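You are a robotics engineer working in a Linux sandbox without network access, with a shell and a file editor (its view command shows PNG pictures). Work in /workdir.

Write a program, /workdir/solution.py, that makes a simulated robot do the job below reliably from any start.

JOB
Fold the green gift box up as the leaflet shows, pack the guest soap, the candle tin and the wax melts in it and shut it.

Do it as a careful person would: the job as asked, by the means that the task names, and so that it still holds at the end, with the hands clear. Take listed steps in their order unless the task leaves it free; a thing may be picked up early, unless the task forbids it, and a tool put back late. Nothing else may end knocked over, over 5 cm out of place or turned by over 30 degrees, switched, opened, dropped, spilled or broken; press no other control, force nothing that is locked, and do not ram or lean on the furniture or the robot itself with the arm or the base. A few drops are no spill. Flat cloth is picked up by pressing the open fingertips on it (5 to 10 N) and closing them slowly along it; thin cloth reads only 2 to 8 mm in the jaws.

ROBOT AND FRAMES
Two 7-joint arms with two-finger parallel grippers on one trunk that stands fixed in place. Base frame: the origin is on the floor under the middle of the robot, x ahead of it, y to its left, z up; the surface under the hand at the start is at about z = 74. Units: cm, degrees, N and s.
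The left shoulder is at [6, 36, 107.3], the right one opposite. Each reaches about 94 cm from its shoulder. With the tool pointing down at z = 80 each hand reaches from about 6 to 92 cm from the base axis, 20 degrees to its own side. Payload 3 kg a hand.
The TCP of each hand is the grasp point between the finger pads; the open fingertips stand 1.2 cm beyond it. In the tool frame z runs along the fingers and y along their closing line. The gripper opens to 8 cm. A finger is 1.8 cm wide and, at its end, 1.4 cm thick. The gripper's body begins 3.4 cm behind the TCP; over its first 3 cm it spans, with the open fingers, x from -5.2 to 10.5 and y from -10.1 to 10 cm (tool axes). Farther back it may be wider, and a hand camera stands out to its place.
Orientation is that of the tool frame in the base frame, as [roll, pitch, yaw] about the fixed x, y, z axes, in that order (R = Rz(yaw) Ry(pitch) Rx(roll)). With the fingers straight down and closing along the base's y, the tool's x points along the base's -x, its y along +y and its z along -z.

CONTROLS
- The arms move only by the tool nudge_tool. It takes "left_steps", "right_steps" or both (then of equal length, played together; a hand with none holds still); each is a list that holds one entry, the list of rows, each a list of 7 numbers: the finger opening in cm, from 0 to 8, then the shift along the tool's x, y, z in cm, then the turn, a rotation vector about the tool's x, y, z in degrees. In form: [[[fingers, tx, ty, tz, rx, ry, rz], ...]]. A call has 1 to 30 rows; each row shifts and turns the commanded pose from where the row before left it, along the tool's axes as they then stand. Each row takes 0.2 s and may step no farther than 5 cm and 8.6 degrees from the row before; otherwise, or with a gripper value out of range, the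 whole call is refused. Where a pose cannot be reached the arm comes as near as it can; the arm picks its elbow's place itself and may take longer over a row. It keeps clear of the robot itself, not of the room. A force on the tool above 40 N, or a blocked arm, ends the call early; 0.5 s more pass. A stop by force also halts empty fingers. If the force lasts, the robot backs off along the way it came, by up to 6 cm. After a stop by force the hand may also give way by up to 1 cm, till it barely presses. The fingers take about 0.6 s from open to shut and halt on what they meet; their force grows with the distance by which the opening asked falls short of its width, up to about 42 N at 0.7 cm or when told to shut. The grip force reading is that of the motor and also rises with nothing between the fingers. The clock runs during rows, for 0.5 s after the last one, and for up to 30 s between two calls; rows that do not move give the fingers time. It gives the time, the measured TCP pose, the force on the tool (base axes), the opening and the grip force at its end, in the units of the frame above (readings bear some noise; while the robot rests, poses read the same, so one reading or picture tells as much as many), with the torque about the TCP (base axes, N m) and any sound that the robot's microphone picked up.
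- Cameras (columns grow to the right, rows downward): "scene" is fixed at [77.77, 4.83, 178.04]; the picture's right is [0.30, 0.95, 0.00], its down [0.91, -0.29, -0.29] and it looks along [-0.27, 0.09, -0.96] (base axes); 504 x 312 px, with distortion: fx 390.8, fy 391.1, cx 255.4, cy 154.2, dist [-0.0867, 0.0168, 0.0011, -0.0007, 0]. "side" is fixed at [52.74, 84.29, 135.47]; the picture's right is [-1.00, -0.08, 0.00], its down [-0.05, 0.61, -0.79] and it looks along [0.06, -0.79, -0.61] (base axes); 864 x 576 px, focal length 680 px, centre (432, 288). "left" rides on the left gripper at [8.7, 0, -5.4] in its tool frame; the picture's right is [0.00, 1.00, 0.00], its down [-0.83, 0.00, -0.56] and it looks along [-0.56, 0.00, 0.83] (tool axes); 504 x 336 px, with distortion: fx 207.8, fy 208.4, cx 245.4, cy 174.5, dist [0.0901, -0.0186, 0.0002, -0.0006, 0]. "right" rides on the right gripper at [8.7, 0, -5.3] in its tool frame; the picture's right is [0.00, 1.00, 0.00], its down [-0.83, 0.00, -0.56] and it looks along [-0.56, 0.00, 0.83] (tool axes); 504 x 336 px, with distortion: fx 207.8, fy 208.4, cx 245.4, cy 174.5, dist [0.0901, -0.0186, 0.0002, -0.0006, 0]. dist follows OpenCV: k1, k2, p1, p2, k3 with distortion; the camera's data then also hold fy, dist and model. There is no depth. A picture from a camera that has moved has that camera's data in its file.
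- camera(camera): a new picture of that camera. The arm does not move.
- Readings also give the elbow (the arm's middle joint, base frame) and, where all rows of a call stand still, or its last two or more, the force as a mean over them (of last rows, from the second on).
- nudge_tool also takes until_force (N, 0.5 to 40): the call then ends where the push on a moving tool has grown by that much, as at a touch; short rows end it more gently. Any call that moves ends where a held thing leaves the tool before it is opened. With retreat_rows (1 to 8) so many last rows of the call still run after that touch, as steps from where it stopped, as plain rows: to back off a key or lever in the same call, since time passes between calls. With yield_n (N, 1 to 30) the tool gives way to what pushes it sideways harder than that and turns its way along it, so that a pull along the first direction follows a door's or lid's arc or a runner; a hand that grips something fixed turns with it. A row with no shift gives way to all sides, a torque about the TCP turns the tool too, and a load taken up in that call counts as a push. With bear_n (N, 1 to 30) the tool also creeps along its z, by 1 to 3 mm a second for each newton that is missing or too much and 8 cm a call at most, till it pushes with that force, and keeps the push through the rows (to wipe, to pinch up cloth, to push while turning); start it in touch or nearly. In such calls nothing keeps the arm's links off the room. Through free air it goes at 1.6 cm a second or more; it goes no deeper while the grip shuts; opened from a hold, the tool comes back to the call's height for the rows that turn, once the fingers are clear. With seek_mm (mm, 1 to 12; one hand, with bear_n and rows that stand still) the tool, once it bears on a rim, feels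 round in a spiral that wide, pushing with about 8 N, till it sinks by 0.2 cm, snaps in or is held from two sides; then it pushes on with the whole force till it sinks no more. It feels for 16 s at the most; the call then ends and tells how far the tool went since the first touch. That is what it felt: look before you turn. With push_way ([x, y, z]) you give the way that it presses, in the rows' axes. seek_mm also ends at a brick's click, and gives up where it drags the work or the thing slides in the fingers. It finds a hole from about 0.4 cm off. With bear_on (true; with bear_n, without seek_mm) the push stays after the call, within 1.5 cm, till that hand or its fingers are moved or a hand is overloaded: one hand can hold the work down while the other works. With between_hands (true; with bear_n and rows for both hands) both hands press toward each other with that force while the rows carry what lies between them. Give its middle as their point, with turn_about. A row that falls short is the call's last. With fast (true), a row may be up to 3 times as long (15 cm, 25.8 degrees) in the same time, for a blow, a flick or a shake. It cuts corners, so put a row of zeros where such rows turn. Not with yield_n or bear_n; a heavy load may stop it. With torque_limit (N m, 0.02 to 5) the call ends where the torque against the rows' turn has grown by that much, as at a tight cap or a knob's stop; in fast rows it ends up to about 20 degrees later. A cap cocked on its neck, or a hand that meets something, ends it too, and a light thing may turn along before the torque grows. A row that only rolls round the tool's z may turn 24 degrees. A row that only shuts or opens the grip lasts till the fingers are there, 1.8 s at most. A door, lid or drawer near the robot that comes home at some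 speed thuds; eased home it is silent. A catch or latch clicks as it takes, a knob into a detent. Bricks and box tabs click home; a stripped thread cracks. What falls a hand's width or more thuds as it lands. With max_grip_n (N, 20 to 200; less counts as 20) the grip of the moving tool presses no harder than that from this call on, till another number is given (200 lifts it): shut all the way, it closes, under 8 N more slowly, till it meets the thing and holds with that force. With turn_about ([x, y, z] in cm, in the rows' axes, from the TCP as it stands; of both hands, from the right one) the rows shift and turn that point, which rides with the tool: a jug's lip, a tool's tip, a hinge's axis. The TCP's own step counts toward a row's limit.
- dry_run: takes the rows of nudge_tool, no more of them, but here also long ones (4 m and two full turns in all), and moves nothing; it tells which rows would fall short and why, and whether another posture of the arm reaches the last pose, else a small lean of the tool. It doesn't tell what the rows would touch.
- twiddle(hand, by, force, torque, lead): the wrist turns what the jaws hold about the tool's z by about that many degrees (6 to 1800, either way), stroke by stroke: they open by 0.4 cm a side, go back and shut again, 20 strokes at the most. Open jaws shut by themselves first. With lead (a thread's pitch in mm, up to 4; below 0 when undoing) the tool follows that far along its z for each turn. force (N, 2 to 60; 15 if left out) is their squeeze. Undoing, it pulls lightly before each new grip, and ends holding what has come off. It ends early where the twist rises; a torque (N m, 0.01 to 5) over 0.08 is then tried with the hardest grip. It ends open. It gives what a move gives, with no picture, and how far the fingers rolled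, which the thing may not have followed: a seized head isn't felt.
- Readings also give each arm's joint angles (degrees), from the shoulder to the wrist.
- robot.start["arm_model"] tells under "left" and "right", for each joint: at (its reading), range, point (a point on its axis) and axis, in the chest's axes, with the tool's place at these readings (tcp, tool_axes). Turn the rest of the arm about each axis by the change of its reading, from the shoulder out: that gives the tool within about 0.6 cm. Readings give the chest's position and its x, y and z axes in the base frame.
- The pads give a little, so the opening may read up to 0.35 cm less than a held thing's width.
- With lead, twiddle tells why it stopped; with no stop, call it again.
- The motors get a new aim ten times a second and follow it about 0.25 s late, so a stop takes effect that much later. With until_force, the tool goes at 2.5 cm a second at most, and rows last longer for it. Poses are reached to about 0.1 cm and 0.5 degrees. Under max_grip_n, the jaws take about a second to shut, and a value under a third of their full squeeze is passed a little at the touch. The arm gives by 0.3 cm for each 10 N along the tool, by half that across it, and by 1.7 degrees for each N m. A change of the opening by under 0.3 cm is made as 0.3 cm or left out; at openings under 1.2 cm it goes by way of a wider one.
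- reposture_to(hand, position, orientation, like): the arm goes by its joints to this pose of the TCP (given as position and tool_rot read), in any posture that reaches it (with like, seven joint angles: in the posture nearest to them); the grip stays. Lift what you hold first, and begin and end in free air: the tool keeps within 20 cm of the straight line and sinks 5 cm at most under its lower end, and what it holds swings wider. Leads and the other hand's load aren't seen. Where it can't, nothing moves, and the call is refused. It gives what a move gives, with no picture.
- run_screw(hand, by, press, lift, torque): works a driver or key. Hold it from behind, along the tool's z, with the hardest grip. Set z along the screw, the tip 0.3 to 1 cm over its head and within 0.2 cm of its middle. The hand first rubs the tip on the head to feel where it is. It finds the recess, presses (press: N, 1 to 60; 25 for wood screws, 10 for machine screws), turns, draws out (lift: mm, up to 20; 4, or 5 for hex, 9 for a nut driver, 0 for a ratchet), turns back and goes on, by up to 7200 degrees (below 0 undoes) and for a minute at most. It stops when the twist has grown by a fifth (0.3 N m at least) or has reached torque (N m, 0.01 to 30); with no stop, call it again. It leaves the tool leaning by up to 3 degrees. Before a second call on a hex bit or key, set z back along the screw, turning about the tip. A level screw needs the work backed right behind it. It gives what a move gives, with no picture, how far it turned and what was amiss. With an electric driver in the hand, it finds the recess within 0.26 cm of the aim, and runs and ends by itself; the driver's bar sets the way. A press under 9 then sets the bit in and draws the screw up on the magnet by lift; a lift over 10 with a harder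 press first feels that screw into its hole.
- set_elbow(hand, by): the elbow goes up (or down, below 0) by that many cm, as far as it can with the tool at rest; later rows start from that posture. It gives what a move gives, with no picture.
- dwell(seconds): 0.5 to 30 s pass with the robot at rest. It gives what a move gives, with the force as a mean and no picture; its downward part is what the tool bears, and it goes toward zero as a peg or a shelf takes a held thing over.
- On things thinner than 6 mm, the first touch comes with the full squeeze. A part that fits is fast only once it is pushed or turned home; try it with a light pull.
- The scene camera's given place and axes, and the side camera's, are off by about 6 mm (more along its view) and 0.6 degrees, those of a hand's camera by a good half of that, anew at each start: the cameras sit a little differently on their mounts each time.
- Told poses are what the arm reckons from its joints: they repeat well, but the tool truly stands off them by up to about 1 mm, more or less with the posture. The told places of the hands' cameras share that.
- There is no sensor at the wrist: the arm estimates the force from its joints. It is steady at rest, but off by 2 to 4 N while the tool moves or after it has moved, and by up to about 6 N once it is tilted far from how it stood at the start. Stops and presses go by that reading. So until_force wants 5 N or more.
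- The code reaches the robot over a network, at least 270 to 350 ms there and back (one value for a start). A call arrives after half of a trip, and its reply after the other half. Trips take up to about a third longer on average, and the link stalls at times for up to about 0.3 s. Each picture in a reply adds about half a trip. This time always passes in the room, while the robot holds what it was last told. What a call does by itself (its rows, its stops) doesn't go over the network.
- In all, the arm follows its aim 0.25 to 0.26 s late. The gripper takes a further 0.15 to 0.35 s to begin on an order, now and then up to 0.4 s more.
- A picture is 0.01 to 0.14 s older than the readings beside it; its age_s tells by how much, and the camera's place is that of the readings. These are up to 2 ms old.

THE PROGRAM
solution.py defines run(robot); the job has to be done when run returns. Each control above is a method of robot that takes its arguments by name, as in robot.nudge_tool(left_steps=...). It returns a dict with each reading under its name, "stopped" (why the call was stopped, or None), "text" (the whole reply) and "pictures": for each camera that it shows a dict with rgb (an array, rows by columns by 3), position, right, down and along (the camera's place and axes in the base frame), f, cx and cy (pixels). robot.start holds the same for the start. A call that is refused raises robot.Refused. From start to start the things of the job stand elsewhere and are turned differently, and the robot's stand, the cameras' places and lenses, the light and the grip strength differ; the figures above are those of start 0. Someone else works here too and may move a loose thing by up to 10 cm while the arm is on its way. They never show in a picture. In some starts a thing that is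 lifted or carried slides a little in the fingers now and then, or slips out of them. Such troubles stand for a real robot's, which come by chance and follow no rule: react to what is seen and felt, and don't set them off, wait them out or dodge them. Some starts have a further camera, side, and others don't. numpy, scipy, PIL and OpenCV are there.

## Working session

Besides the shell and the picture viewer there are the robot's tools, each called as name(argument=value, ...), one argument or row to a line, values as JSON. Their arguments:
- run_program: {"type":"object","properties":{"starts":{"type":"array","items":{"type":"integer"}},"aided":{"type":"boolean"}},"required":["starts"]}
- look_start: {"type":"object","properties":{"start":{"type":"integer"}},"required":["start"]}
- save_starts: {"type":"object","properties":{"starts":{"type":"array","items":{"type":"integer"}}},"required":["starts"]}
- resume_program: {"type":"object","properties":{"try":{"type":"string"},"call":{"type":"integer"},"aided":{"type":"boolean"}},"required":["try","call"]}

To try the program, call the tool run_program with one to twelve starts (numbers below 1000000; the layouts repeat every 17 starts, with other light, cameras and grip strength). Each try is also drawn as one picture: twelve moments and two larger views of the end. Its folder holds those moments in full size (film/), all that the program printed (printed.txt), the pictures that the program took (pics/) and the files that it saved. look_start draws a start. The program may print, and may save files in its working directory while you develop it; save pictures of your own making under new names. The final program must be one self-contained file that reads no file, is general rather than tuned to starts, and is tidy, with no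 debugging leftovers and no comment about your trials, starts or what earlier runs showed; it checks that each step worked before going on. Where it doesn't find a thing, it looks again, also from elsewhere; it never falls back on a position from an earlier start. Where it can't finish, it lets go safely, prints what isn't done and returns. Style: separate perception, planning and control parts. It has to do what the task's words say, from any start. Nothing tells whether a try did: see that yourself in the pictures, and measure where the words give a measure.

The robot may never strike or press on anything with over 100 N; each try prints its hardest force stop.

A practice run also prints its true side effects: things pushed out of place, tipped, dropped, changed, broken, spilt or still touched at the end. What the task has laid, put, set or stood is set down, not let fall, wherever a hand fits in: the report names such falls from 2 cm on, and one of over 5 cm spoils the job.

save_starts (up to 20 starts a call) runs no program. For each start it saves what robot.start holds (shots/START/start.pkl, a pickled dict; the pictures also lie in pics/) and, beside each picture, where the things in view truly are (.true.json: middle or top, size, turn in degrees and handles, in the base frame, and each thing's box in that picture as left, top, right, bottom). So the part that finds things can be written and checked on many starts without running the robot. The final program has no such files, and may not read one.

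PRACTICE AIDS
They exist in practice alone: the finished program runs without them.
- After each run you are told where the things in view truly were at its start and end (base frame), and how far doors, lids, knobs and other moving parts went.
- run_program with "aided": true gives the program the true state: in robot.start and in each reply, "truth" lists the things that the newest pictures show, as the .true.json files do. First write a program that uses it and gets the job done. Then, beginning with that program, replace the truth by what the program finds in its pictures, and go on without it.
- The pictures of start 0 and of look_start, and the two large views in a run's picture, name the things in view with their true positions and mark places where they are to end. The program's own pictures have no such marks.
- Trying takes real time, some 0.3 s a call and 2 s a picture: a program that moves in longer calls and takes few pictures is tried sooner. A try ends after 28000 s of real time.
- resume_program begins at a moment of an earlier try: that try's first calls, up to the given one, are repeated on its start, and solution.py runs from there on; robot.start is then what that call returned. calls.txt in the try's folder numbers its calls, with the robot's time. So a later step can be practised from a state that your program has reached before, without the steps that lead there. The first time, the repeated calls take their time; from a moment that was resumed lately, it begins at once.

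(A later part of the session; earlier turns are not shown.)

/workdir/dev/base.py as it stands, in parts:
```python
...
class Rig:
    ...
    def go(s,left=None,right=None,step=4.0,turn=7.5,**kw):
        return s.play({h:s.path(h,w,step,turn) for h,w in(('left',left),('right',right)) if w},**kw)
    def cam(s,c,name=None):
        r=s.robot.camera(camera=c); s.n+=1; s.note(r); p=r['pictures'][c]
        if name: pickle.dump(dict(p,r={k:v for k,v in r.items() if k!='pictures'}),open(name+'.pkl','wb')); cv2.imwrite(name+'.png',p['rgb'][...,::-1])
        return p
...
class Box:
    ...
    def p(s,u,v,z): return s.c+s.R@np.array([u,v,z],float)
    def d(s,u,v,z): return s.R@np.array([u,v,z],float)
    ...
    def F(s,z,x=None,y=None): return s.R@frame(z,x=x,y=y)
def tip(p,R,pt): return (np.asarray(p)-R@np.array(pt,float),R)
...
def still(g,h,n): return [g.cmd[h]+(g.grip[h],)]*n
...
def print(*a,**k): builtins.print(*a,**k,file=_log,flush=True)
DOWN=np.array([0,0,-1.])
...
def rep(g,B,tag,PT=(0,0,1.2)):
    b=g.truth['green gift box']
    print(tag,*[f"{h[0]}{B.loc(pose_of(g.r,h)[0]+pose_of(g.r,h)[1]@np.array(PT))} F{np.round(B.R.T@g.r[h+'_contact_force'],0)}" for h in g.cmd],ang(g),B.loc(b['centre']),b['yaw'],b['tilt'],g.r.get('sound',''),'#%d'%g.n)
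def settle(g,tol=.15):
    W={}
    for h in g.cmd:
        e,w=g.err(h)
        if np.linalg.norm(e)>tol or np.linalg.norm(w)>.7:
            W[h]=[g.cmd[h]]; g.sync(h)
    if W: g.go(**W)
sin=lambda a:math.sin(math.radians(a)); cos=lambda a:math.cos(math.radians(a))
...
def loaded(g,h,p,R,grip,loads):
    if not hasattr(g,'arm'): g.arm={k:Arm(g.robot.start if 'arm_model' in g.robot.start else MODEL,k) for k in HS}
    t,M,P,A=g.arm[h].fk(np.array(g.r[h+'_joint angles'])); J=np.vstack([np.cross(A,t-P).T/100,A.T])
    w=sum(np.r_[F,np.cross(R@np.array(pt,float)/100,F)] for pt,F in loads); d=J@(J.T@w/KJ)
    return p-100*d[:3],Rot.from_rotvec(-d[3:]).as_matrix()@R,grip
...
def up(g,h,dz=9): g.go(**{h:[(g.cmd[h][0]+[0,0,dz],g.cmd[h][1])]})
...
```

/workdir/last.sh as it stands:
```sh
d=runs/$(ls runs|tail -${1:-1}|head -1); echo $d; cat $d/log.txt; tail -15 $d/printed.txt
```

resume_program(
  try="032_start6",
  call=114,
  aided=true,
)

```text
start 6: the program ran to its end; ended at 281 s after 19 calls; force stops 0; side effects: gift set front is still touched; gift set inner is still touched; picture: runs/035_start6/film.png
truly, at the start (base frame, cm): green gift box middle [58.0, -5.0, 74.1], turned -2.0 degrees; guest soap middle [44.0, -22.3, 75.1], turned -26.0 degrees; green gift box inside top [58.0, -4.8, 74.3], turned -2.0 degrees; candle tin middle [64.4, -35.8, 75.1], turned -15.0 degrees; wax melts middle [46.7, -32.6, 75.0], turned 111.0 degrees; green gift box back wall middle [58.5, 6.2, 74.1], turned to -0.0 degrees (shut 90.0, open 0.0); green gift box right back ear middle [69.1, 5.7, 74.1], turned to 0.0 degrees (shut 90.0, open 0.0); green gift box right side middle [68.7, -5.4, 74.1], turned to -0.0 degrees (shut 90.0, open 0.0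); green gift box lid middle [58.9, 16.8, 74.1], turned to 0.0 degrees (shut 90.0, open 0.0); green gift box left back ear middle [47.8, 6.6, 74.1], turned to 0.0 degrees (shut 90.0, open 0.0); green gift box right lid wing middle [68.6, 16.7, 74.1], turned to 0.0 degrees (shut 90.0, open 0.0); green gift box left side middle [47.4, -4.5, 74.1], turned to -0.0 degrees (shut 90.0, open 0.0); green gift box left lid wing middle [49.3, 17.6, 74.1], turned to 0.0 degrees (shut 90.0, open 0.0); green gift box front wall middle [57.5, -16.2, 74.1], turned to -0.0 degrees (shut 90.0, open 0.0); gift box leaflet middle [89.5, 11.9, 87.3], turned -103.0 degrees; green gift box right front ear middle [68.2, -16.7, 74.1], turned to -0.0 degrees (shut 90.0, open 0.0)
truly, at the end (base frame, cm): green gift box middle [53.1, -4.2, 83.8], turned 19.0 degrees; guest soap middle [43.9, -22.3, 75.1], turned -25.0 degrees; green gift box inside top [53.0, -4.1, 83.9], turned 19.0 degrees; candle tin middle [64.4, -35.8, 75.1], turned -15.0 degrees; wax melts middle [46.7, -32.6, 75.0], turned 111.0 degrees; green gift box inner wall middle [55.1, -10.2, 88.5], turned to 101.5 degrees (shut 90.0, open 0.0); green gift box front wall middle [55.8, -12.3, 87.2], turned to 85.6 degrees (shut 90.0, open 0.0); green gift box wall top middle [55.7, -12.1, 90.0], turned to 31.9 degrees (shut 90.0, open 0.0); green gift box right front ear middle [60.7, -10.1, 87.3], turned to 89.1 degrees (shut 90.0, open 0.0); green gift box left front ear middle [50.6, -13.6, 87.3], turned to 89.1 degrees (shut 90.0, open 0.0); green gift box lid flap middle [42.8, 25.8, 79.4], turned to 0.0 degrees (shut 90.0, open 0.0); green gift box right side middle [60.8, -1.3, 86.3], turned to 87.1 degrees (shut 90.0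, open 0.0); green gift box left side middle [45.1, -6.7, 86.3], turned to 87.1 degrees (shut 90.0, open 0.0); green gift box lid middle [46.0, 16.2, 81.0], turned to -0.8 degrees (shut 90.0, open 0.0); green gift box right back ear middle [55.4, 5.8, 85.5], turned to 85.5 degrees (shut 90.0, open 0.0); green gift box left lid wing middle [36.8, 13.4, 80.9], turned to 0.1 degrees (shut 90.0, open 0.0)
truly, parts that move: green gift box back wall turns from 90 (shut) to 0 (open) degrees: -0 at the start, -0 to 1 on the way, -0 at the end; green gift box right back ear turns from 90 (shut) to 0 (open) degrees: 0 at the start, 0 to 85.7 on the way, 85.5 at the end; green gift box right side turns from 90 (shut) to 0 (open) degrees: -0 at the start, -0 to 87.7 on the way, 87.1 at the end; green gift box lid turns from 90 (shut) to 0 (open) degrees: 0 at the start, -0.8 to 0.1 on the way, -0.8 at the end; green gift box left back ear turns from 90 (shut) to 0 (open) degrees: 0 at the start, 0 to 81.2 on the way, 81 at the end; green gift box right lid wing turns from 90 (shut) to 0 (open) degrees: 0 at the start, 0 to 0.2 on the way, 0.2 at the end; green gift box left side turns from 90 (shut) to 0 (open) degrees: -0 at the start, -0 to 87.7 on the way, 87.1 at the end; green gift box left lid wing turns from 90 (shut) to 0 (open) degrees: 0 at the start, 0 to 0.1 on the way, 0.1 at the end
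```

```bash
cd /workdir; sh last.sh | sed 's/LBE=81 //;s/RBE=86 //'
```

```text
runs/035_start6
up l[ 0.04 12.57  0.34] F[-4.  7. 23.] r[ 0.   -5.77  6.41] F[ 1. -1. -1.] BW=1 FW=88 IW=90 LFE=89 LS=81 RFE=89 RS=80 WT=10 [-0.09  0.03  0.3 ] 19.0 1  #3
(-8.9, 4.7, 28, 4.8) l[ 0.04 10.17  0.34] F[-4.  6. 22.] r[ 0.01 -8.96  4.71] F[ 0. -1. -1.] BW=1 FW=86 IW=90 LFE=89 LS=81 RFE=89 RS=80 WT=10 [-0.09  0.03  0.3 ] 19.0 1  #4
      4.86 0.7
(-8.9, 3.4, 22, 4.6) l[ 0.05 10.27  0.34] F[-4.  5. 21.] r[ 0.   -8.92  3.52] F[-0. -0.  2.] FW=88 IW=93 LFE=89 LS=81 RFE=89 RS=80 WT=10 [-0.09  0.03  0.1 ] 19.0 0  #5
      4.58 1.0
(-8.9, 2.2, 15, 4.2) l[ 0.05 10.47  0.34] F[-3.  5. 21.] r[ 0.14 -8.77  3.04] F[-3.  0. 18.] FW=91 IW=102 LFE=91 LS=81 RFE=91 RS=81 WT=13 [-0.09  0.03  0.1 ] 19.0 0  #6
      4.22 1.9
(-8.9, 1.5, 8, 3.2) l[-0.09 23.31 13.05] F[-0.  1. -0.] r[ 0.14 -8.82  2.22] F[-2.  1. 16.] FW=89 IW=114 LFE=90 LS=84 RFE=90 RS=84 WT=24 [-0.07 -0.19  0.1 ] 19.0 0  #9
      3.39 15.3
(-8.9, 1.2, 3, 2.1) l[-0.09 23.87 13.04] F[-0.  1. -1.] r[ 0.17 -8.7   1.86] F[-3.  2. 16.] FW=90 IW=118 LFE=90 LS=86 RFE=90 RS=86 WT=34 [-0.07 -0.19  0.1 ] 19.0 0  #11
      2.59 28.2
(-8.85, 1.2, 0, 1.45) l[-0.08 24.18 13.03] F[-0.  1. -1.] r[ 0.17 -8.9   1.54] F[ 0. -1. 10.] FW=90 IW=122 LBE=81? LFE=90 LS=87 RFE=90 RS=87 WT=47 [-0.07 -0.19  0.2 ] 19.0 0  #12
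      1.54 5.7
STOP stopped in row 1 (right hand): the held thing left the tool; the commanded pose is now the measured one
(-8.8, 1.2, 0, 0.96) l[-0.07 24.42 13.03] F[-0.  1. -1.] r[ 0.06 -8.81  1.36] F[1. 1. 2.] FW=91 IW=122 LBE=81? LFE=90 LS=88 RFE=90 RS=88 WT=58 [-0.09  0.03  0.2 ] 19.0 0  #13
      0.9 33.1
(-8.32, 1.2, 0, 0) l[-0.07 24.9  13.03] F[-0.  1. -1.] r[ 0.07 -8.33  1.35] F[1. 1. 4.] FW=91 IW=121 LBE=81? LFE=90 LS=88 RFE=90 RS=88 WT=58 [-0.09  0.03  0.2 ] 19.0 0  #14
      0.9 33.0
(-8.32, 0.6, 0, 0) l[-0.09 24.9  13.04] F[-0.  1. -1.] r[ 0.08 -8.31  1.34] F[-3. -1. 19.] FW=90 IW=121 LBE=81? LFE=90 LS=88 RFE=90 RS=88 WT=58 [-0.09  0.03  0.2 ] 19.0 0  #15
      0.9 33.2
open l[-0.07 24.9  13.03] F[-0.  1. -1.] r[-0.03 -8.25  1.2 ] F[1. 1. 4.] FW=88 IW=106 LFE=89 LS=87 RFE=89 RS=87 WT=36 [-0.14 -1.01  0.2 ] 19.0 0  #16
rel l[-0.05 24.9  13.03] F[-0.  1. -1.] r[  0.   -14.95  12.03] F[ 1.  1. -1.] FW=86 IW=102 LFE=89 LS=87 L=-1 RFE=89 RS=87 WT=32 [-0.11 -8.32  9.9 ] 19.0 6  #17
```

```bash
cd /workdir; cat > dev/e4.py <<'E'
def run(robot):
    g=Rig(robot); B=Box(g); h='right'
    def P(v,z,L,G,pt):
        R=B.F([0,sin(L),-cos(L)],x=[-1,0,0]); return tip(B.p(0,v,z),R,pt)+(G,)
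    def Q(z,G,V=0): return loaded(g,h,*P(-8.32,z,0,G,[0,0,1.2]),[([0,0,-3.4],B.d(0,0,V))])
    g.go(right=[Q(1.3,1.6)]*3+[Q(1.3,1.15)]*3); rep(g,B,'loose'); print('     ',g.r['right_grip_width'],g.r['right_grip_force'])
    for z,V in ((1,0),(.9,10),(.8,18),(.75,25),(.7,30),(.7,35)):
        r=g.go(right=[Q(z,1.15,V)],step=.15); rep(g,B,(z,V)); print('     ',g.r['right_grip_width'],g.r['right_grip_force'])
        if r['stopped']: break
    g.go(right=[g.cmd[h]+(0,)]*4); rep(g,B,'shut')
    g.go(right=[Q(1.3,4)]*3); rep(g,B,'open'); g.go(right=[Q(1.3,8)]*3); rep(g,B,'open'); g.cam('side','s2'); g.cam('right','r2')
E
cat dev/base.py dev/e4.py > solution.py
```

```text
(no output)
```

resume_program(
  try="035_start6",
  call=127,
  aided=true,
)

```text
start 6: the program ran to its end; ended at 285 s after 8 calls; force stops 0; side effects: gift set front is still touched; picture: runs/036_start6/film.png
truly, at the start (base frame, cm): green gift box middle [58.0, -5.0, 74.1], turned -2.0 degrees; guest soap middle [44.0, -22.3, 75.1], turned -26.0 degrees; green gift box inside top [58.0, -4.8, 74.3], turned -2.0 degrees; candle tin middle [64.4, -35.8, 75.1], turned -15.0 degrees; wax melts middle [46.7, -32.6, 75.0], turned 111.0 degrees; green gift box back wall middle [58.5, 6.2, 74.1], turned to -0.0 degrees (shut 90.0, open 0.0); green gift box right back ear middle [69.1, 5.7, 74.1], turned to 0.0 degrees (shut 90.0, open 0.0); green gift box right side middle [68.7, -5.4, 74.1], turned to -0.0 degrees (shut 90.0, open 0.0); green gift box lid middle [58.9, 16.8, 74.1], turned to 0.0 degrees (shut 90.0, open 0.0); green gift box left back ear middle [47.8, 6.6, 74.1], turned to 0.0 degrees (shut 90.0, open 0.0); green gift box right lid wing middle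 [68.6, 16.7, 74.1], turned to 0.0 degrees (shut 90.0, open 0.0); green gift box left side middle [47.4, -4.5, 74.1], turned to -0.0 degrees (shut 90.0, open 0.0); green gift box left lid wing middle [49.3, 17.6, 74.1], turned to 0.0 degrees (shut 90.0, open 0.0); green gift box front wall middle [57.5, -16.2, 74.1], turned to -0.0 degrees (shut 90.0, open 0.0); gift box leaflet middle [89.5, 11.9, 87.3], turned -103.0 degrees; green gift box right front ear middle [68.2, -16.7, 74.1], turned to -0.0 degrees (shut 90.0, open 0.0)
truly, at the end (base frame, cm): green gift box middle [50.6, 2.4, 74.2], turned 19.0 degrees; green gift box inside top [50.5, 2.6, 74.3], turned 19.0 degrees; candle tin middle [64.4, -35.8, 75.1], turned -15.0 degrees; wax melts middle [46.7, -32.6, 75.0], turned 111.0 degrees; green gift box front wall middle [53.9, -7.2, 76.2], turned to 53.4 degrees (shut 90.0, open 0.0); green gift box inner wall middle [53.6, -6.4, 79.3], turned to 88.2 degrees (shut 90.0, open 0.0); green gift box right front ear middle [58.5, -3.9, 76.9], turned to 85.9 degrees (shut 90.0, open 0.0); green gift box left front ear middle [48.2, -7.4, 76.9], turned to 87.2 degrees (shut 90.0, open 0.0); green gift box right side middle [58.5, 5.1, 76.7], turned to 85.3 degrees (shut 90.0, open 0.0); green gift box left side middle [42.7, -0.3, 76.7], turned to 85.0 degrees (shut 90.0, open 0.0); green gift box lid middle [43.6, 23.1, 74.1], turned to 0.0 degrees (shut 90.0, open 0.0); green gift box lid flap middle [40.3, 32.7, 74.2], turned to 0.0 degrees (shut 90.0, open 0.0); green gift box right back ear middle [53.1, 12.3, 76.9], turned to 85.4 degrees (shut 90.0, open 0.0); green gift box left back ear middle [42.5, 8.9, 76.9], turned to 81.0 degrees (shut 90.0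, open 0.0); green gift box right lid wing middle [52.6, 26.5, 74.2], turned to 0.2 degrees (shut 90.0, open 0.0); green gift box left lid wing middle [34.3, 20.3, 74.2], turned to 0.1 degrees (shut 90.0, open 0.0)
truly, parts that move: green gift box back wall turns from 90 (shut) to 0 (open) degrees: -0 at the start, -0 to 1 on the way, -0 at the end; green gift box right back ear turns from 90 (shut) to 0 (open) degrees: 0 at the start, 0 to 85.7 on the way, 85.4 at the end; green gift box right side turns from 90 (shut) to 0 (open) degrees: -0 at the start, -0 to 87.8 on the way, 85.3 at the end; green gift box lid turns from 90 (shut) to 0 (open) degrees: 0 at the start, 0 to 0.1 on the way, 0 at the end; green gift box left back ear turns from 90 (shut) to 0 (open) degrees: 0 at the start, 0 to 81.2 on the way, 81 at the end; green gift box right lid wing turns from 90 (shut) to 0 (open) degrees: 0 at the start, 0 to 0.2 on the way, 0.2 at the end; green gift box left side turns from 90 (shut) to 0 (open) degrees: -0 at the start, -0 to 87.8 on the way, 85 at the end; green gift box left lid wing turns from 90 (shut) to 0 (open) degrees: 0 at the start, 0 to 0.1 on the way, 0.1 at the end
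```

```bash
cd /workdir; sh last.sh | sed 's/LBE=81 //;s/RBE=86 //'
```

```text
runs/036_start6
loose l[ 0.03 24.88 13.04] F[-0.  1. -1.] r[ 0.09 -8.32  1.34] F[1. 1. 2.] FW=90 IW=122 LFE=90 LS=88 RFE=90 RS=88 WT=52 [-0.07 -0.19  0.2 ] 19.0 0  #1
      1.22 5.5
(1, 0) l[ 0.03 24.88 13.04] F[-0.  1. -1.] r[ 0.11 -8.35  1.26] F[-1. -0.  7.] FW=90 IW=121 LFE=90 LS=88 RFE=90 RS=88 WT=54 [-0.07 -0.19  0.1 ] 19.0 0  #2
      1.18 4.1
STOP stopped in row 1 (right hand): the held thing left the tool; the commanded pose is now the measured one
(0.9, 10) l[ 0.04 24.87 13.04] F[-0.  1. -1.] r[ 0.11 -8.35  1.12] F[1. 1. 2.] FW=90 IW=121 LFE=90 LS=88 RFE=90 RS=88 WT=55 [-0.07 -0.19  0.2 ] 19.0 0  #3
      1.15 3.1
shut l[ 0.03 24.88 13.04] F[-0.  1. -1.] r[ 0.11 -8.35  1.11] F[1. 1. 2.] FW=91 IW=121 LFE=90 LS=88 RFE=90 RS=88 WT=58 [-0.13 -0.06  0.2 ] 19.0 0  #4
open l[ 0.03 24.88 13.04] F[-0.  1. -1.] r[ 0.   -8.31  1.35] F[-0.  1.  2.] FW=86 IW=102 LFE=89 LS=88 RBE=85 RFE=89 RS=88 WT=34 [-0.14 -1.33  0.2 ] 19.0 0  #5
open l[ 0.03 24.88 13.04] F[-0.  1. -1.] r[ 0.01 -8.32  1.34] F[-0.  1.  2.] FW=53 IW=88 LFE=87 LS=85 RBE=85 RFE=86 RS=85 WT=28 [-0.14 -1.33  0.2 ] 19.0 0  #6
```

```bash
cd /workdir; cat >> dev/base.py <<'E'
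import re
_play2=Rig.play
def play(s,paths,**kw):
    r=_play2(s,paths,**kw)
    if r['stopped'] and 'left the tool' in r['stopped']:
        k=int(re.search(r'row (\d+)',r['stopped']).group(1))-1
        return s.go(**{h:p[min(k,len(p)-1):] for h,p in paths.items()},**kw)
    return r
Rig.play=play
E
cat dev/base.py dev/e4.py > solution.py
```

```text
(no output)
```

resume_program(
  try="035_start6",
  call=127,
  aided=true,
)

```text
start 6: the program ran to its end; ended at 292 s after 13 calls; force stops 0; side effects: gift set front is still touched; picture: runs/037_start6/film.png
truly, at the start (base frame, cm): green gift box middle [58.0, -5.0, 74.1], turned -2.0 degrees; guest soap middle [44.0, -22.3, 75.1], turned -26.0 degrees; green gift box inside top [58.0, -4.8, 74.3], turned -2.0 degrees; candle tin middle [64.4, -35.8, 75.1], turned -15.0 degrees; wax melts middle [46.7, -32.6, 75.0], turned 111.0 degrees; green gift box back wall middle [58.5, 6.2, 74.1], turned to -0.0 degrees (shut 90.0, open 0.0); green gift box right back ear middle [69.1, 5.7, 74.1], turned to 0.0 degrees (shut 90.0, open 0.0); green gift box right side middle [68.7, -5.4, 74.1], turned to -0.0 degrees (shut 90.0, open 0.0); green gift box lid middle [58.9, 16.8, 74.1], turned to 0.0 degrees (shut 90.0, open 0.0); green gift box left back ear middle [47.8, 6.6, 74.1], turned to 0.0 degrees (shut 90.0, open 0.0); green gift box right lid wing middle [68.6, 16.7, 74.1], turned to 0.0 degrees (shut 90.0, open 0.0); green gift box left side middle [47.4, -4.5, 74.1], turned to -0.0 degrees (shut 90.0, open 0.0); green gift box left lid wing middle [49.3, 17.6, 74.1], turned to 0.0 degrees (shut 90.0, open 0.0); green gift box front wall middle [57.5, -16.2, 74.1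], turned to -0.0 degrees (shut 90.0, open 0.0); gift box leaflet middle [89.5, 11.9, 87.3], turned -103.0 degrees; green gift box right front ear middle [68.2, -16.7, 74.1], turned to -0.0 degrees (shut 90.0, open 0.0)
truly, at the end (base frame, cm): green gift box middle [50.5, 2.3, 74.2], turned 19.0 degrees; green gift box inside top [50.4, 2.5, 74.3], turned 19.0 degrees; candle tin middle [64.4, -35.8, 75.1], turned -15.0 degrees; wax melts middle [46.7, -32.6, 75.0], turned 111.0 degrees; green gift box front wall middle [53.7, -7.3, 76.2], turned to 53.2 degrees (shut 90.0, open 0.0); green gift box inner wall middle [53.5, -6.5, 79.3], turned to 87.1 degrees (shut 90.0, open 0.0); green gift box right front ear middle [58.4, -4.0, 76.9], turned to 85.9 degrees (shut 90.0, open 0.0); green gift box left front ear middle [48.1, -7.5, 76.9], turned to 86.5 degrees (shut 90.0, open 0.0); green gift box right side middle [58.4, 5.0, 76.7], turned to 85.8 degrees (shut 90.0, open 0.0); green gift box left side middle [42.6, -0.4, 76.7], turned to 85.7 degrees (shut 90.0, open 0.0); green gift box lid middle [43.5, 23.0, 74.1], turned to 0.0 degrees (shut 90.0, open 0.0); green gift box lid flap middle [40.2, 32.6, 74.2], turned to 0.0 degrees (shut 90.0, open 0.0); green gift box right back ear middle [53.0, 12.2, 76.8], turned to 85.5 degrees (shut 90.0, open 0.0); green gift box left back ear middle [42.4, 8.8, 76.9], turned to 81.0 degrees (shut 90.0, open 0.0); green gift box right lid wing middle [52.5, 26.4, 74.2], turned to 0.2 degrees (shut 90.0, open 0.0); green gift box left lid wing middle [34.2, 20.2, 74.2], turned to 0.1 degrees (shut 90.0, open 0.0)
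truly, parts that move: green gift box back wall turns from 90 (shut) to 0 (open) degrees: -0 at the start, -0 to -0 on the way, -0 at the end; green gift box right back ear turns from 90 (shut) to 0 (open) degrees: 0 at the start, 0 to 85.6 on the way, 85.5 at the end; green gift box right side turns from 90 (shut) to 0 (open) degrees: -0 at the start, -0 to 87.9 on the way, 85.8 at the end; green gift box lid turns from 90 (shut) to 0 (open) degrees: 0 at the start, -0.4 to 0 on the way, 0 at the end; green gift box left back ear turns from 90 (shut) to 0 (open) degrees: 0 at the start, 0 to 81 on the way, 81 at the end; green gift box right lid wing turns from 90 (shut) to 0 (open) degrees: 0 at the start, 0 to 0.2 on the way, 0.2 at the end; green gift box left side turns from 90 (shut) to 0 (open) degrees: -0 at the start, -0 to 87.9 on the way, 85.7 at the end; green gift box left lid wing turns from 90 (shut) to 0 (open) degrees: 0 at the start, 0 to 0.1 on the way, 0.1 at the end
```

```bash
cd /workdir; sh last.sh | sed 's/LBE=81 //;s/RBE=86 //'
```

```text
runs/037_start6
loose l[ 0.03 24.88 13.04] F[-0.  1. -1.] r[ 0.09 -8.32  1.34] F[1. 1. 2.] FW=90 IW=122 LFE=90 LS=88 RFE=90 RS=88 WT=52 [-0.07 -0.19  0.2 ] 19.0 0  #1
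      1.22 5.5
(1, 0) l[ 0.03 24.88 13.04] F[-0.  1. -1.] r[ 0.11 -8.35  1.26] F[-1. -0.  7.] FW=90 IW=121 LFE=90 LS=88 RFE=90 RS=88 WT=54 [-0.07 -0.19  0.1 ] 19.0 0  #2
      1.18 4.1
STOP stopped in row 1 (right hand): the held thing left the tool; the commanded pose is now the measured one
(0.9, 10) l[ 0.02 24.88 13.05] F[-0.  1. -1.] r[-0.11 -8.39  1.04] F[0. 0. 9.] FW=90 IW=121 LFE=90 LS=88 RFE=90 RS=88 WT=56 [-0.16 -0.16  0.1 ] 19.0 0  #4
      1.12 2.6
(0.8, 18) l[ 0.02 24.89 13.05] F[-0.  1. -1.] r[-0.11 -8.39  1.04] F[ 3.  1. 14.] FW=90 IW=120 LFE=90 LS=88 RFE=90 RS=88 WT=56 [-0.25 -0.12  0.2 ] 19.0 0  #5
      1.12 2.6
(0.75, 25) l[ 0.02 24.89 13.04] F[-0.  1. -1.] r[-0.14 -8.41  1.04] F[ 6.  2. 19.] FW=90 IW=120 LFE=90 LS=88 RFE=90 RS=88 WT=57 [-0.25 -0.12  0.2 ] 19.0 0  #6
      1.12 2.6
(0.7, 30) l[ 0.01 24.89 13.04] F[-0.  1. -1.] r[-0.15 -8.41  1.03] F[ 8.  3. 22.] FW=90 IW=119 LFE=90 LS=88 RFE=90 RS=88 WT=58 [-0.29 -0.22  0.2 ] 19.0 0  #7
      1.12 1.6
(0.7, 35) l[ 0.02 24.89 13.04] F[-0.  1. -1.] r[-0.24 -8.45  1.03] F[ 8.  3. 24.] FW=90 IW=119 LFE=90 LS=88 RFE=90 RS=88 WT=58 [-0.38 -0.19  0.2 ] 19.0 0  #8
      1.12 1.9
shut l[ 0.01 24.89 13.05] F[-0.  1. -1.] r[-0.31 -8.52  1.05] F[ 5.  2. 26.] FW=90 IW=120 LFE=90 LS=88 RFE=90 RS=88 WT=60 [-0.38 -0.19  0.3 ] 18.0 1  #9
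open l[ 0.03 24.88 13.04] F[-0.  1. -1.] r[-0.   -8.36  1.3 ] F[1. 1. 0.] FW=86 IW=100 LFE=89 LS=88 RFE=89 RS=88 WT=36 [-0.27 -1.39  0.2 ] 19.0 0  #10
open l[ 0.03 24.88 13.04] F[-0.  1. -1.] r[-0.   -8.36  1.3 ] F[1. 1. 0.] FW=53 IW=87 LFE=86 LS=86 RFE=86 RS=86 WT=29 [-0.27 -1.39  0.2 ] 19.0 0  #11
```

```bash
cd /workdir; cat > dev/e4.py <<'E'
def run(robot):
    g=Rig(robot); B=Box(g); h='right'
    up(g,'left',9); R=B.F([0,-sin(12),-cos(12)],x=[0,1,0])
    g.go(left=[tip(B.p(0,8.8,9),R,[0,0,1.2]),tip(B.p(0,8.8,6.3),R,[0,0,1.2])]); settle(g)
    for z,G in ((5.5,8),(5.2,7.5),(4.9,7),(4.5,7)):
        g.go(left=[tip(B.p(0,8.8,z),R,[0,0,1.2])+(G,)],step=.2); rep(g,B,z)
    g.play({'left':still(g,'left',6)},bear_n=15,push_way=(R.T@DOWN).tolist(),bear_on=True); rep(g,B,'held'); g.cam('side','s0')
    def P(v,z,L,G=5.3):
        R=B.F([0,sin(L),-cos(L)],x=[-1,0,0]); return tip(B.p(0,v,z),R,[0,G/2,1.2])+(G,)
    def rp(t): rep(g,B,t,[0,g.grip[h]/2,1.2]); 
    g.go(right=[P(-17,12,12),P(-17.5,7.2,12)]); settle(g)
    for w in ((-10,7.5,12),(-8,7.6,12),(-6.3,7.3,12),(-5.2,6.4,12),(-4.5,5.3,12),(-4.4,4.5,12),(-4.9,3.2,10,4.2),(-5.8,2.3,6,3.1),(-6.8,1.7,2,2.05),(-7.4,1.7,0,1.45),(-7.84,1.7,0,.96),(-8.32,1.7,0,0)):
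        r=g.go(right=[P(*w)],step=.6,until_force=22); rp(w); print('     ',g.r['right_grip_width'],g.r['right_grip_force'])
        if w[0]==-4.4: g.cam('side','s1')
        if r['stopped']: break
    g.go(right=[P(-6.3,1.7,0,4)]*3); rp('open'); g.go(right=[P(-4.3,1.7,0,8)]*3); rp('open'); g.cam('side','s2'); g.cam('right','r2')
E
cat dev/base.py dev/e4.py > solution.py
```

```text
(no output)
```

resume_program(
  try="029_start6",
  call=108,
  aided=true,
)

```text
start 6: the program ran to its end; ended at 281 s after 28 calls; force stops 0; side effects: gift set right back ear is still touched; gift set left back ear is still touched; gift set inner is still touched; picture: runs/038_start6/film.png
truly, at the start (base frame, cm): green gift box middle [58.0, -5.0, 74.1], turned -2.0 degrees; guest soap middle [44.0, -22.3, 75.1], turned -26.0 degrees; green gift box inside top [58.0, -4.8, 74.3], turned -2.0 degrees; candle tin middle [64.4, -35.8, 75.1], turned -15.0 degrees; wax melts middle [46.7, -32.6, 75.0], turned 111.0 degrees; green gift box back wall middle [58.5, 6.2, 74.1], turned to -0.0 degrees (shut 90.0, open 0.0); green gift box right back ear middle [69.1, 5.7, 74.1], turned to 0.0 degrees (shut 90.0, open 0.0); green gift box right side middle [68.7, -5.4, 74.1], turned to -0.0 degrees (shut 90.0, open 0.0); green gift box lid middle [58.9, 16.8, 74.1], turned to 0.0 degrees (shut 90.0, open 0.0); green gift box left back ear middle [47.8, 6.6, 74.1], turned to 0.0 degrees (shut 90.0, open 0.0); green gift box right lid wing middle [68.6, 16.7, 74.1], turned to 0.0 degrees (shut 90.0, open 0.0); green gift box left side middle [47.4, -4.5, 74.1], turned to -0.0 degrees (shut 90.0, open 0.0); green gift box left lid wing middle [49.3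, 17.6, 74.1], turned to 0.0 degrees (shut 90.0, open 0.0); green gift box front wall middle [57.5, -16.2, 74.1], turned to -0.0 degrees (shut 90.0, open 0.0); gift box leaflet middle [89.5, 11.9, 87.3], turned -103.0 degrees; green gift box right front ear middle [68.2, -16.7, 74.1], turned to -0.0 degrees (shut 90.0, open 0.0)
truly, at the end (base frame, cm): green gift box middle [50.2, 3.7, 74.1], turned 19.0 degrees; green gift box inside top [50.2, 3.8, 74.3], turned 19.0 degrees; candle tin middle [64.4, -35.8, 75.1], turned -15.0 degrees; wax melts middle [46.7, -32.6, 75.0], turned 111.0 degrees; green gift box front wall middle [53.5, -5.8, 76.3], turned to 58.4 degrees (shut 90.0, open 0.0); green gift box inner wall middle [53.1, -4.7, 79.6], turned to 72.6 degrees (shut 90.0, open 0.0); green gift box wall top middle [53.9, -7.0, 78.8], turned to 35.9 degrees (shut 90.0, open 0.0); green gift box right front ear middle [58.0, -2.6, 76.7], turned to 86.9 degrees (shut 90.0, open 0.0); green gift box left front ear middle [48.0, -6.0, 76.7], turned to 88.1 degrees (shut 90.0, open 0.0); green gift box right back ear middle [52.5, 13.5, 76.7], turned to 85.9 degrees (shut 90.0, open 0.0); green gift box back wall middle [46.6, 14.2, 74.1], turned to 0.0 degrees (shut 90.0, open 0.0); green gift box left back ear middle [42.3, 10.1, 76.7], turned to 81.6 degrees (shut 90.0, open 0.0); green gift box right side middle [58.0, 6.3, 76.7], turned to 88.5 degrees (shut 90.0, open 0.0); green gift box left side middle [42.5, 1.0, 76.7], turned to 89.8 degrees (shut 90.0, open 0.0); green gift box lid middle [43.1, 24.3, 74.2], turned to -0.0 degrees (shut 90.0, open 0.0); green gift box right lid wing middle [52.1, 27.7, 74.2], turned to 0.2 degrees (shut 90.0, open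 0.0)
truly, parts that move: green gift box back wall turns from 90 (shut) to 0 (open) degrees: -0 at the start, -0 to 1.4 on the way, 0 at the end; green gift box right back ear turns from 90 (shut) to 0 (open) degrees: 0 at the start, 0 to 87.7 on the way, 85.9 at the end; green gift box right side turns from 90 (shut) to 0 (open) degrees: -0 at the start, -0 to 88.5 on the way, 88.5 at the end; green gift box lid turns from 90 (shut) to 0 (open) degrees: 0 at the start, 0 to 0 on the way, -0 at the end; green gift box left back ear turns from 90 (shut) to 0 (open) degrees: 0 at the start, 0 to 83.7 on the way, 81.6 at the end; green gift box right lid wing turns from 90 (shut) to 0 (open) degrees: 0 at the start, 0 to 0.2 on the way, 0.2 at the end; green gift box left side turns from 90 (shut) to 0 (open) degrees: -0 at the start, -0 to 89.8 on the way, 89.8 at the end; green gift box left lid wing turns from 90 (shut) to 0 (open) degrees: 0 at the start, 0 to 0.1 on the way, 0.1 at the end
```

```bash
cd /workdir; sh last.sh | sed 's/LBE=81 //;s/RBE=86 //'
```

```text
runs/038_start6
5.5 l[0.09 8.79 5.49] F[ 0. -0.  5.] r[  0.   -12.21   8.57] F[ 1. -0.  1.] FW=43 IW=23 LFE=88 LS=81 RBE=85 RFE=87 RS=80 WT=4 [0.  0.  0.1] 19.0 0  #4
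5.2 l[0.09 8.76 5.33] F[0. 1. 9.] r[  0.   -12.21   8.58] F[ 1. -0.  1.] FW=43 IW=23 LFE=88 LS=84 RBE=85 RFE=87 RS=83 WT=4 [0.  0.  0.1] 19.0 0  #5
4.9 l[0.12 8.75 5.18] F[ 0.  0. 12.] r[ -0.01 -12.19   8.58] F[ 1. -0.  1.] FW=43 IW=23 LBE=82 LFE=88 LS=87 RBE=85 RFE=87 RS=85 WT=4 [0.  0.  0.1] 19.0 0  #6
4.5 l[0.16 8.72 5.08] F[ 1.  1. 18.] r[ -0.02 -12.2    8.59] F[ 1. -0.  1.] FW=43 IW=23 LBE=82 LFE=88 LS=88 RBE=85 RFE=87 RS=85 WT=4 [0.  0.  0.1] 19.0 0  #7
held l[0.13 8.72 5.12] F[ 1.  1. 15.] r[ -0.01 -12.2    8.58] F[ 1. -0.  1.] FW=43 IW=23 LBE=82 LFE=88 LS=88 RBE=85 RFE=87 RS=85 WT=4 [0.  0.  0.1] 19.0 0  #8
(-10, 7.5, 12) l[2.77 8.72 5.13] F[ 1.  0. 15.] r[  0.03 -10.04   7.47] F[-1. -1.  3.] FW=80 IW=29 LBE=82 LFE=89 LS=88 RBE=85 RFE=88 RS=85 WT=7 [0.  0.  0.1] 19.0 0  #11
      5.25 0.0
(-8, 7.6, 12) l[2.77 8.78 5.12] F[ 0.  2. 15.] r[ 0.01 -8.12  7.5 ] F[-2. -5.  0.] BW=1 FW=90 IW=35 LBE=82 LFE=90 LS=88 RFE=90 RS=85 WT=12 [0.  0.  0.4] 19.0 1  #12
      5.22 0.0
(-6.3, 7.3, 12) l[2.77 8.69 5.12] F[ 1.  0. 15.] r[ 0.11 -6.49  7.32] F[-1. -4.  2.] BW=1 FW=91 IW=47 LBE=84 LFE=95 LS=88 RBE=88 RFE=94 RS=85 WT=19 [0.  0.  0.4] 19.0 1  #13
      5.18 0.1
(-5.2, 6.4, 12) l[2.79 8.69 5.13] F[ 1. -1. 15.] r[ 0.12 -5.25  6.44] F[ 0. -3.  5.] FW=91 IW=52 LBE=82 LFE=95 LS=88 RBE=87 RFE=94 RS=86 WT=28 [0.  0.  0.1] 19.0 0  #14
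      5.22 0.1
(-4.5, 5.3, 12) l[2.78 8.71 5.13] F[ 1. -1. 14.] r[ 0.12 -4.48  5.35] F[ 0. -0.  3.] FW=91 IW=55 LBE=82 LFE=95 LS=88 RFE=94 RS=86 WT=43 [0.  0.  0.1] 19.0 0  #15
      5.25 0.0
(-4.4, 4.5, 12) l[2.78 8.72 5.13] F[ 0. -1. 14.] r[ 0.12 -4.31  4.52] F[1. 1. 4.] FW=91 IW=55 LBE=82 LFE=94 LS=88 RFE=93 RS=86 WT=52 [0.  0.  0.1] 19.0 0  #16
      5.28 0.4
(-4.9, 3.2, 10, 4.2) l[2.2  8.73 5.14] F[-1.  0. 15.] r[ 0.1  -4.77  3.24] F[1. 2. 3.] FW=90 IW=66 LBE=82 LFE=90 LS=88 RFE=93 RS=86 WT=61 [0.  0.  0.1] 19.0 0  #18
      4.19 0.2
(-5.8, 2.3, 6, 3.1) l[1.62 8.74 5.11] F[-1. -1. 15.] r[ 0.1  -5.69  2.39] F[2. 2. 6.] FW=89 IW=83 LBE=82 LFE=90 LS=88 RFE=91 RS=87 WT=62 [0.  0.  0.1] 19.0 0  #19
      3.14 2.3
STOP stopped in row 2 (right hand): the held thing left the tool; the commanded pose is now the measured one
(-6.8, 1.7, 2, 2.05) l[1.11 8.77 5.08] F[ 0.  0. 14.] r[ 0.03 -6.77  1.82] F[3. 1. 5.] FW=89 IW=101 LBE=82 LFE=90 LS=88 RFE=90 RS=87 WT=63 [0.  0.  0.1] 19.0 0  #21
      1.95 1.7
(-7.4, 1.7, 0, 1.45) l[0.82 8.76 5.06] F[ 0. -0. 14.] r[ 0.03 -7.44  1.72] F[ 1. -1.  2.] FW=90 IW=110 LBE=82 LFE=90 LS=88 RFE=90 RS=88 WT=64 [0.  0.  0.2] 19.0 0  #22
      1.25 3.9
(-7.84, 1.7, 0, 0.96) l[0.64 8.72 5.01] F[ 2. -0. 15.] r[ 0.04 -7.82  1.76] F[2. 2. 2.] FW=90 IW=117 LBE=82 LFE=90 LS=89 RFE=90 RS=88 WT=63 [0.  0.  0.2] 19.0 0  #23
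      0.9 11.3
(-8.32, 1.7, 0, 0) l[0.15 8.7  5.  ] F[ 2. -1. 14.] r[-0.   -8.29  1.72] F[0. 2. 1.] FW=90 IW=118 LBE=82 LFE=90 LS=90 RFE=90 RS=88 WT=62 [-0.09  0.03  0.2 ] 19.0 0  #24
      0.9 35.2
open l[2.14 8.71 5.01] F[ 2. -1. 14.] r[-0.01 -6.27  1.75] F[1. 3. 2.] FW=88 IW=103 LBE=82 LFE=90 LS=90 RFE=89 RS=88 WT=54 [-0.09  0.03  0.1 ] 19.0 0  #25
open l[4.13 8.71 5.02] F[ 2. -0. 14.] r[ 0.04 -4.29  1.71] F[1. 1. 1.] FW=59 IW=73 LBE=82 LFE=88 LS=90 RFE=87 RS=88 WT=36 [-0.09  0.03  0.1 ] 19.0 0  #26
```

```bash
cd /workdir; cat > dev/e4.py <<'E'
def run(robot):
    g=Rig(robot); B=Box(g); h='right'
    def P(v,z,L,G,pt):
        R=B.F([0,sin(L),-cos(L)],x=[-1,0,0]); return tip(B.p(0,v,z),R,pt)+(G,)
    def Q(z,G,V=0): return loaded(g,h,*P(-8.32,z,0,G,[0,0,1.2]),[([0,0,-3.4],B.d(0,0,V))])
    g.go(right=[Q(1.7,1.4)]*3+[Q(1.7,1.1)]*3); rep(g,B,'loose'); print('     ',g.r['right_grip_width'],g.r['right_grip_force'])
    for z,V in ((1,0),(.9,10),(.8,18),(.7,25),(.6,30),(.5,33)):
        r=g.go(right=[Q(z,1.1,V)],step=.15); rep(g,B,(z,V)); print('     ',g.r['right_grip_width'],g.r['right_grip_force'])
        if r['stopped']: break
    g.go(right=[g.cmd[h]+(0,)]*4); rep(g,B,'shut')
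    g.go(right=[Q(1.3,4)]*3); rep(g,B,'open'); g.go(right=[Q(1.3,8)]*3); rep(g,B,'open'); g.cam('side','s2'); g.cam('right','r2')
E
cat dev/base.py dev/e4.py > solution.py
```

```text
(no output)
```

resume_program(
  try="038_start6",
  call=131,
  aided=true,
)

```text
start 6: the program ran to its end; ended at 293 s after 12 calls; force stops 0; side effects: gift set right back ear is still touched; gift set left back ear is still touched; picture: runs/039_start6/film.png
truly, at the start (base frame, cm): green gift box middle [58.0, -5.0, 74.1], turned -2.0 degrees; guest soap middle [44.0, -22.3, 75.1], turned -26.0 degrees; green gift box inside top [58.0, -4.8, 74.3], turned -2.0 degrees; candle tin middle [64.4, -35.8, 75.1], turned -15.0 degrees; wax melts middle [46.7, -32.6, 75.0], turned 111.0 degrees; green gift box back wall middle [58.5, 6.2, 74.1], turned to -0.0 degrees (shut 90.0, open 0.0); green gift box right back ear middle [69.1, 5.7, 74.1], turned to 0.0 degrees (shut 90.0, open 0.0); green gift box right side middle [68.7, -5.4, 74.1], turned to -0.0 degrees (shut 90.0, open 0.0); green gift box lid middle [58.9, 16.8, 74.1], turned to 0.0 degrees (shut 90.0, open 0.0); green gift box left back ear middle [47.8, 6.6, 74.1], turned to 0.0 degrees (shut 90.0, open 0.0); green gift box right lid wing middle [68.6, 16.7, 74.1], turned to 0.0 degrees (shut 90.0, open 0.0); green gift box left side middle [47.4, -4.5, 74.1], turned to -0.0 degrees (shut 90.0, open 0.0); green gift box left lid wing middle [49.3, 17.6, 74.1], turned to 0.0 degrees (shut 90.0, open 0.0); green gift box front wall middle [57.5, -16.2, 74.1], turned to -0.0 degrees (shut 90.0, open 0.0); gift box leaflet middle [89.5, 11.9, 87.3], turned -103.0 degrees; green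 gift box right front ear middle [68.2, -16.7, 74.1], turned to -0.0 degrees (shut 90.0, open 0.0)
truly, at the end (base frame, cm): green gift box middle [50.2, 3.5, 74.1], turned 19.0 degrees; green gift box inside top [50.1, 3.6, 74.3], turned 19.0 degrees; candle tin middle [64.4, -35.8, 75.1], turned -15.0 degrees; wax melts middle [46.7, -32.6, 75.0], turned 111.0 degrees; green gift box front wall middle [53.0, -4.7, 76.7], turned to 89.8 degrees (shut 90.0, open 0.0); green gift box inner wall middle [52.8, -4.1, 76.9], turned to 107.6 degrees (shut 90.0, open 0.0); green gift box wall top middle [52.9, -4.4, 79.3], turned to 71.2 degrees (shut 90.0, open 0.0); green gift box right front ear middle [57.9, -2.7, 76.7], turned to 89.6 degrees (shut 90.0, open 0.0); green gift box left front ear middle [48.0, -6.1, 76.6], turned to 89.6 degrees (shut 90.0, open 0.0); green gift box right back ear middle [52.5, 13.4, 76.7], turned to 82.8 degrees (shut 90.0, open 0.0); green gift box back wall middle [46.6, 14.1, 74.1], turned to 0.0 degrees (shut 90.0, open 0.0); green gift box left back ear middle [42.3, 10.1, 76.6], turned to 79.1 degrees (shut 90.0, open 0.0); green gift box right side middle [58.0, 6.1, 76.7], turned to 89.0 degrees (shut 90.0, open 0.0); green gift box left side middle [42.5, 0.9, 76.7], turned to 90.6 degrees (shut 90.0, open 0.0); green gift box lid middle [43.2, 24.1, 74.1], turned to -0.0 degrees (shut 90.0, open 0.0); green gift box right lid wing middle [52.2, 27.6, 74.2], turned to 0.2 degrees (shut 90.0, open 0.0)
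truly, parts that move: green gift box back wall turns from 90 (shut) to 0 (open) degrees: -0 at the start, -0 to 1.4 on the way, 0 at the end; green gift box right back ear turns from 90 (shut) to 0 (open) degrees: 0 at the start, 0 to 87.7 on the way, 82.8 at the end; green gift box right side turns from 90 (shut) to 0 (open) degrees: -0 at the start, -0 to 89 on the way, 89 at the end; green gift box lid turns from 90 (shut) to 0 (open) degrees: 0 at the start, 0 to 0 on the way, -0 at the end; green gift box left back ear turns from 90 (shut) to 0 (open) degrees: 0 at the start, 0 to 83.7 on the way, 79.1 at the end; green gift box right lid wing turns from 90 (shut) to 0 (open) degrees: 0 at the start, 0 to 0.2 on the way, 0.2 at the end; green gift box left side turns from 90 (shut) to 0 (open) degrees: -0 at the start, -0 to 90.6 on the way, 90.6 at the end; green gift box left lid wing turns from 90 (shut) to 0 (open) degrees: 0 at the start, 0 to 0.1 on the way, 0.1 at the end
```

```bash
cd /workdir; sh last.sh | sed 's/LBE=81 //;s/RBE=86 //'
```

```text
runs/039_start6
loose l[0.14 8.71 5.01] F[ 2. -1. 14.] r[-0.05 -8.29  1.67] F[0. 4. 1.] FW=90 IW=116 LFE=90 LS=90 RBE=85 RFE=90 RS=88 WT=60 [-0.13 -0.06  0.1 ] 19.0 0  #1
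      1.12 1.2
(1, 0) l[0.13 8.72 5.01] F[ 1. -1. 14.] r[-0.02 -8.37  1.01] F[1. 3. 3.] FW=90 IW=118 LBE=80 LFE=90 LS=90 RBE=85 RFE=90 RS=88 WT=60 [-0.13 -0.06  0.1 ] 19.0 0  #2
      1.09 1.2
(0.9, 10) l[0.12 8.71 5.01] F[ 1. -1. 14.] r[-0.06 -8.38  1.01] F[5. 4. 8.] FW=90 IW=117 LBE=80 LFE=90 LS=90 RBE=85 RFE=90 RS=88 WT=60 [-0.13 -0.06  0.1 ] 19.0 0  #3
      1.09 1.0
(0.8, 18) l[0.11 8.71 5.01] F[ 1. -1. 14.] r[-0.16 -8.37  0.94] F[ 8.  4. 12.] FW=90 IW=111 LBE=80 LFE=90 LS=90 RBE=84 RFE=90 RS=88 WT=67 [-0.13 -0.06  0.1 ] 19.0 0  #4
      1.09 1.0
(0.7, 25) l[0.12 8.71 4.99] F[-0.  0. 16.] r[-0.18 -8.36  0.92] F[ 6.  3. 18.] FW=90 IW=109 LBE=80 LFE=90 LS=90 RBE=84 RFE=90 RS=89 WT=70 [-0.16 -0.16  0.1 ] 19.0 0  #5
      1.09 0.1
(0.6, 30) l[0.12 8.71 4.99] F[-0.  1. 16.] r[-0.19 -8.36  0.92] F[10.  4. 21.] FW=90 IW=109 LBE=80 LFE=90 LS=90 RBE=84 RFE=90 RS=89 WT=70 [-0.16 -0.16  0.1 ] 19.0 0  #6
      1.09 0.9
(0.5, 33) l[0.12 8.71 4.99] F[-0. -0. 16.] r[-0.18 -8.37  0.92] F[10.  5. 25.] FW=90 IW=109 LBE=80 LFE=90 LS=90 RBE=84 RFE=90 RS=89 WT=70 [-0.16 -0.16  0.1 ] 19.0 0  #7
      1.09 0.0
shut l[0.13 8.74 4.98] F[ 0. -1. 14.] r[-0.26 -8.47  0.9 ] F[ 8.  4. 25.] FW=90 IW=107 LBE=79 LFE=90 LS=90 RBE=83 RFE=90 RS=89 WT=73 [-0.16 -0.16  0.1 ] 19.0 0  #8
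open l[0.09 8.75 4.96] F[-0. -0. 15.] r[-0.02 -8.4   1.29] F[1. 1. 0.] FW=90 IW=107 LBE=79 LFE=90 LS=91 RBE=83 RFE=90 RS=89 WT=72 [-0.16 -0.16  0.1 ] 19.0 0  #9
open l[0.09 8.75 4.96] F[-0. -0. 15.] r[-0.03 -8.39  1.31] F[1. 1. 0.] FW=90 IW=108 LBE=79 LFE=90 LS=91 RBE=83 RFE=90 RS=89 WT=71 [-0.16 -0.16  0.1 ] 19.0 0  #10
```

```bash
cd /workdir; cat >> dev/base.py <<'E'
_note=Rig.note
def note(s,r):
    _note(s,r); t=r.get('text','')
    for l in t.split('\n'):
        if re.search('click|sound|heard|thud|microph',l): print('   SOUND',l[:200])
Rig.note=note
E
cat > dev/e4.py <<'E'
def run(robot):
    g=Rig(robot); B=Box(g); h='right'
    def P(v,z,L,G,pt,u=0):
        R=B.F([0,sin(L),-cos(L)],x=[-1,0,0]); return tip(B.p(u,v,z),R,pt)+(G,)
    def Q(z,G,V=0): return P(-8.32,z-V*.03,0,G,[0,0,1.2])
    g.go(right=[Q(1.7,1.4)]*3+[Q(1.7,1.1)]*3); rep(g,B,'loose'); print('     ',g.r['right_grip_width'],g.r['right_grip_force'])
    for z,V in ((1,0),(.9,10),(.8,18),(.7,25),(.6,30)):
        r=g.go(right=[Q(z,1.1,V)],step=.15); rep(g,B,(z,V)); print('     ',g.r['right_grip_width'],g.r['right_grip_force'])
        if r['stopped']: break
    g.go(right=[g.cmd[h]+(0,)]*4); rep(g,B,'shut'); print(g.r['text'][:900])
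    g.go(right=[Q(1.3,4)]*3); rep(g,B,'open'); g.go(right=[Q(9,4),P(-20,12,0,4,[0,0,1.2])]); up(g,'left',5); g.go(left=[(B.p(0,25,20),g.cmd['left'][1])]);rep(g,B,'open'); g.cam('side','s2'); g.cam('right','r2')
E
cat dev/base.py dev/e4.py > solution.py
```

```text
(no output)
```

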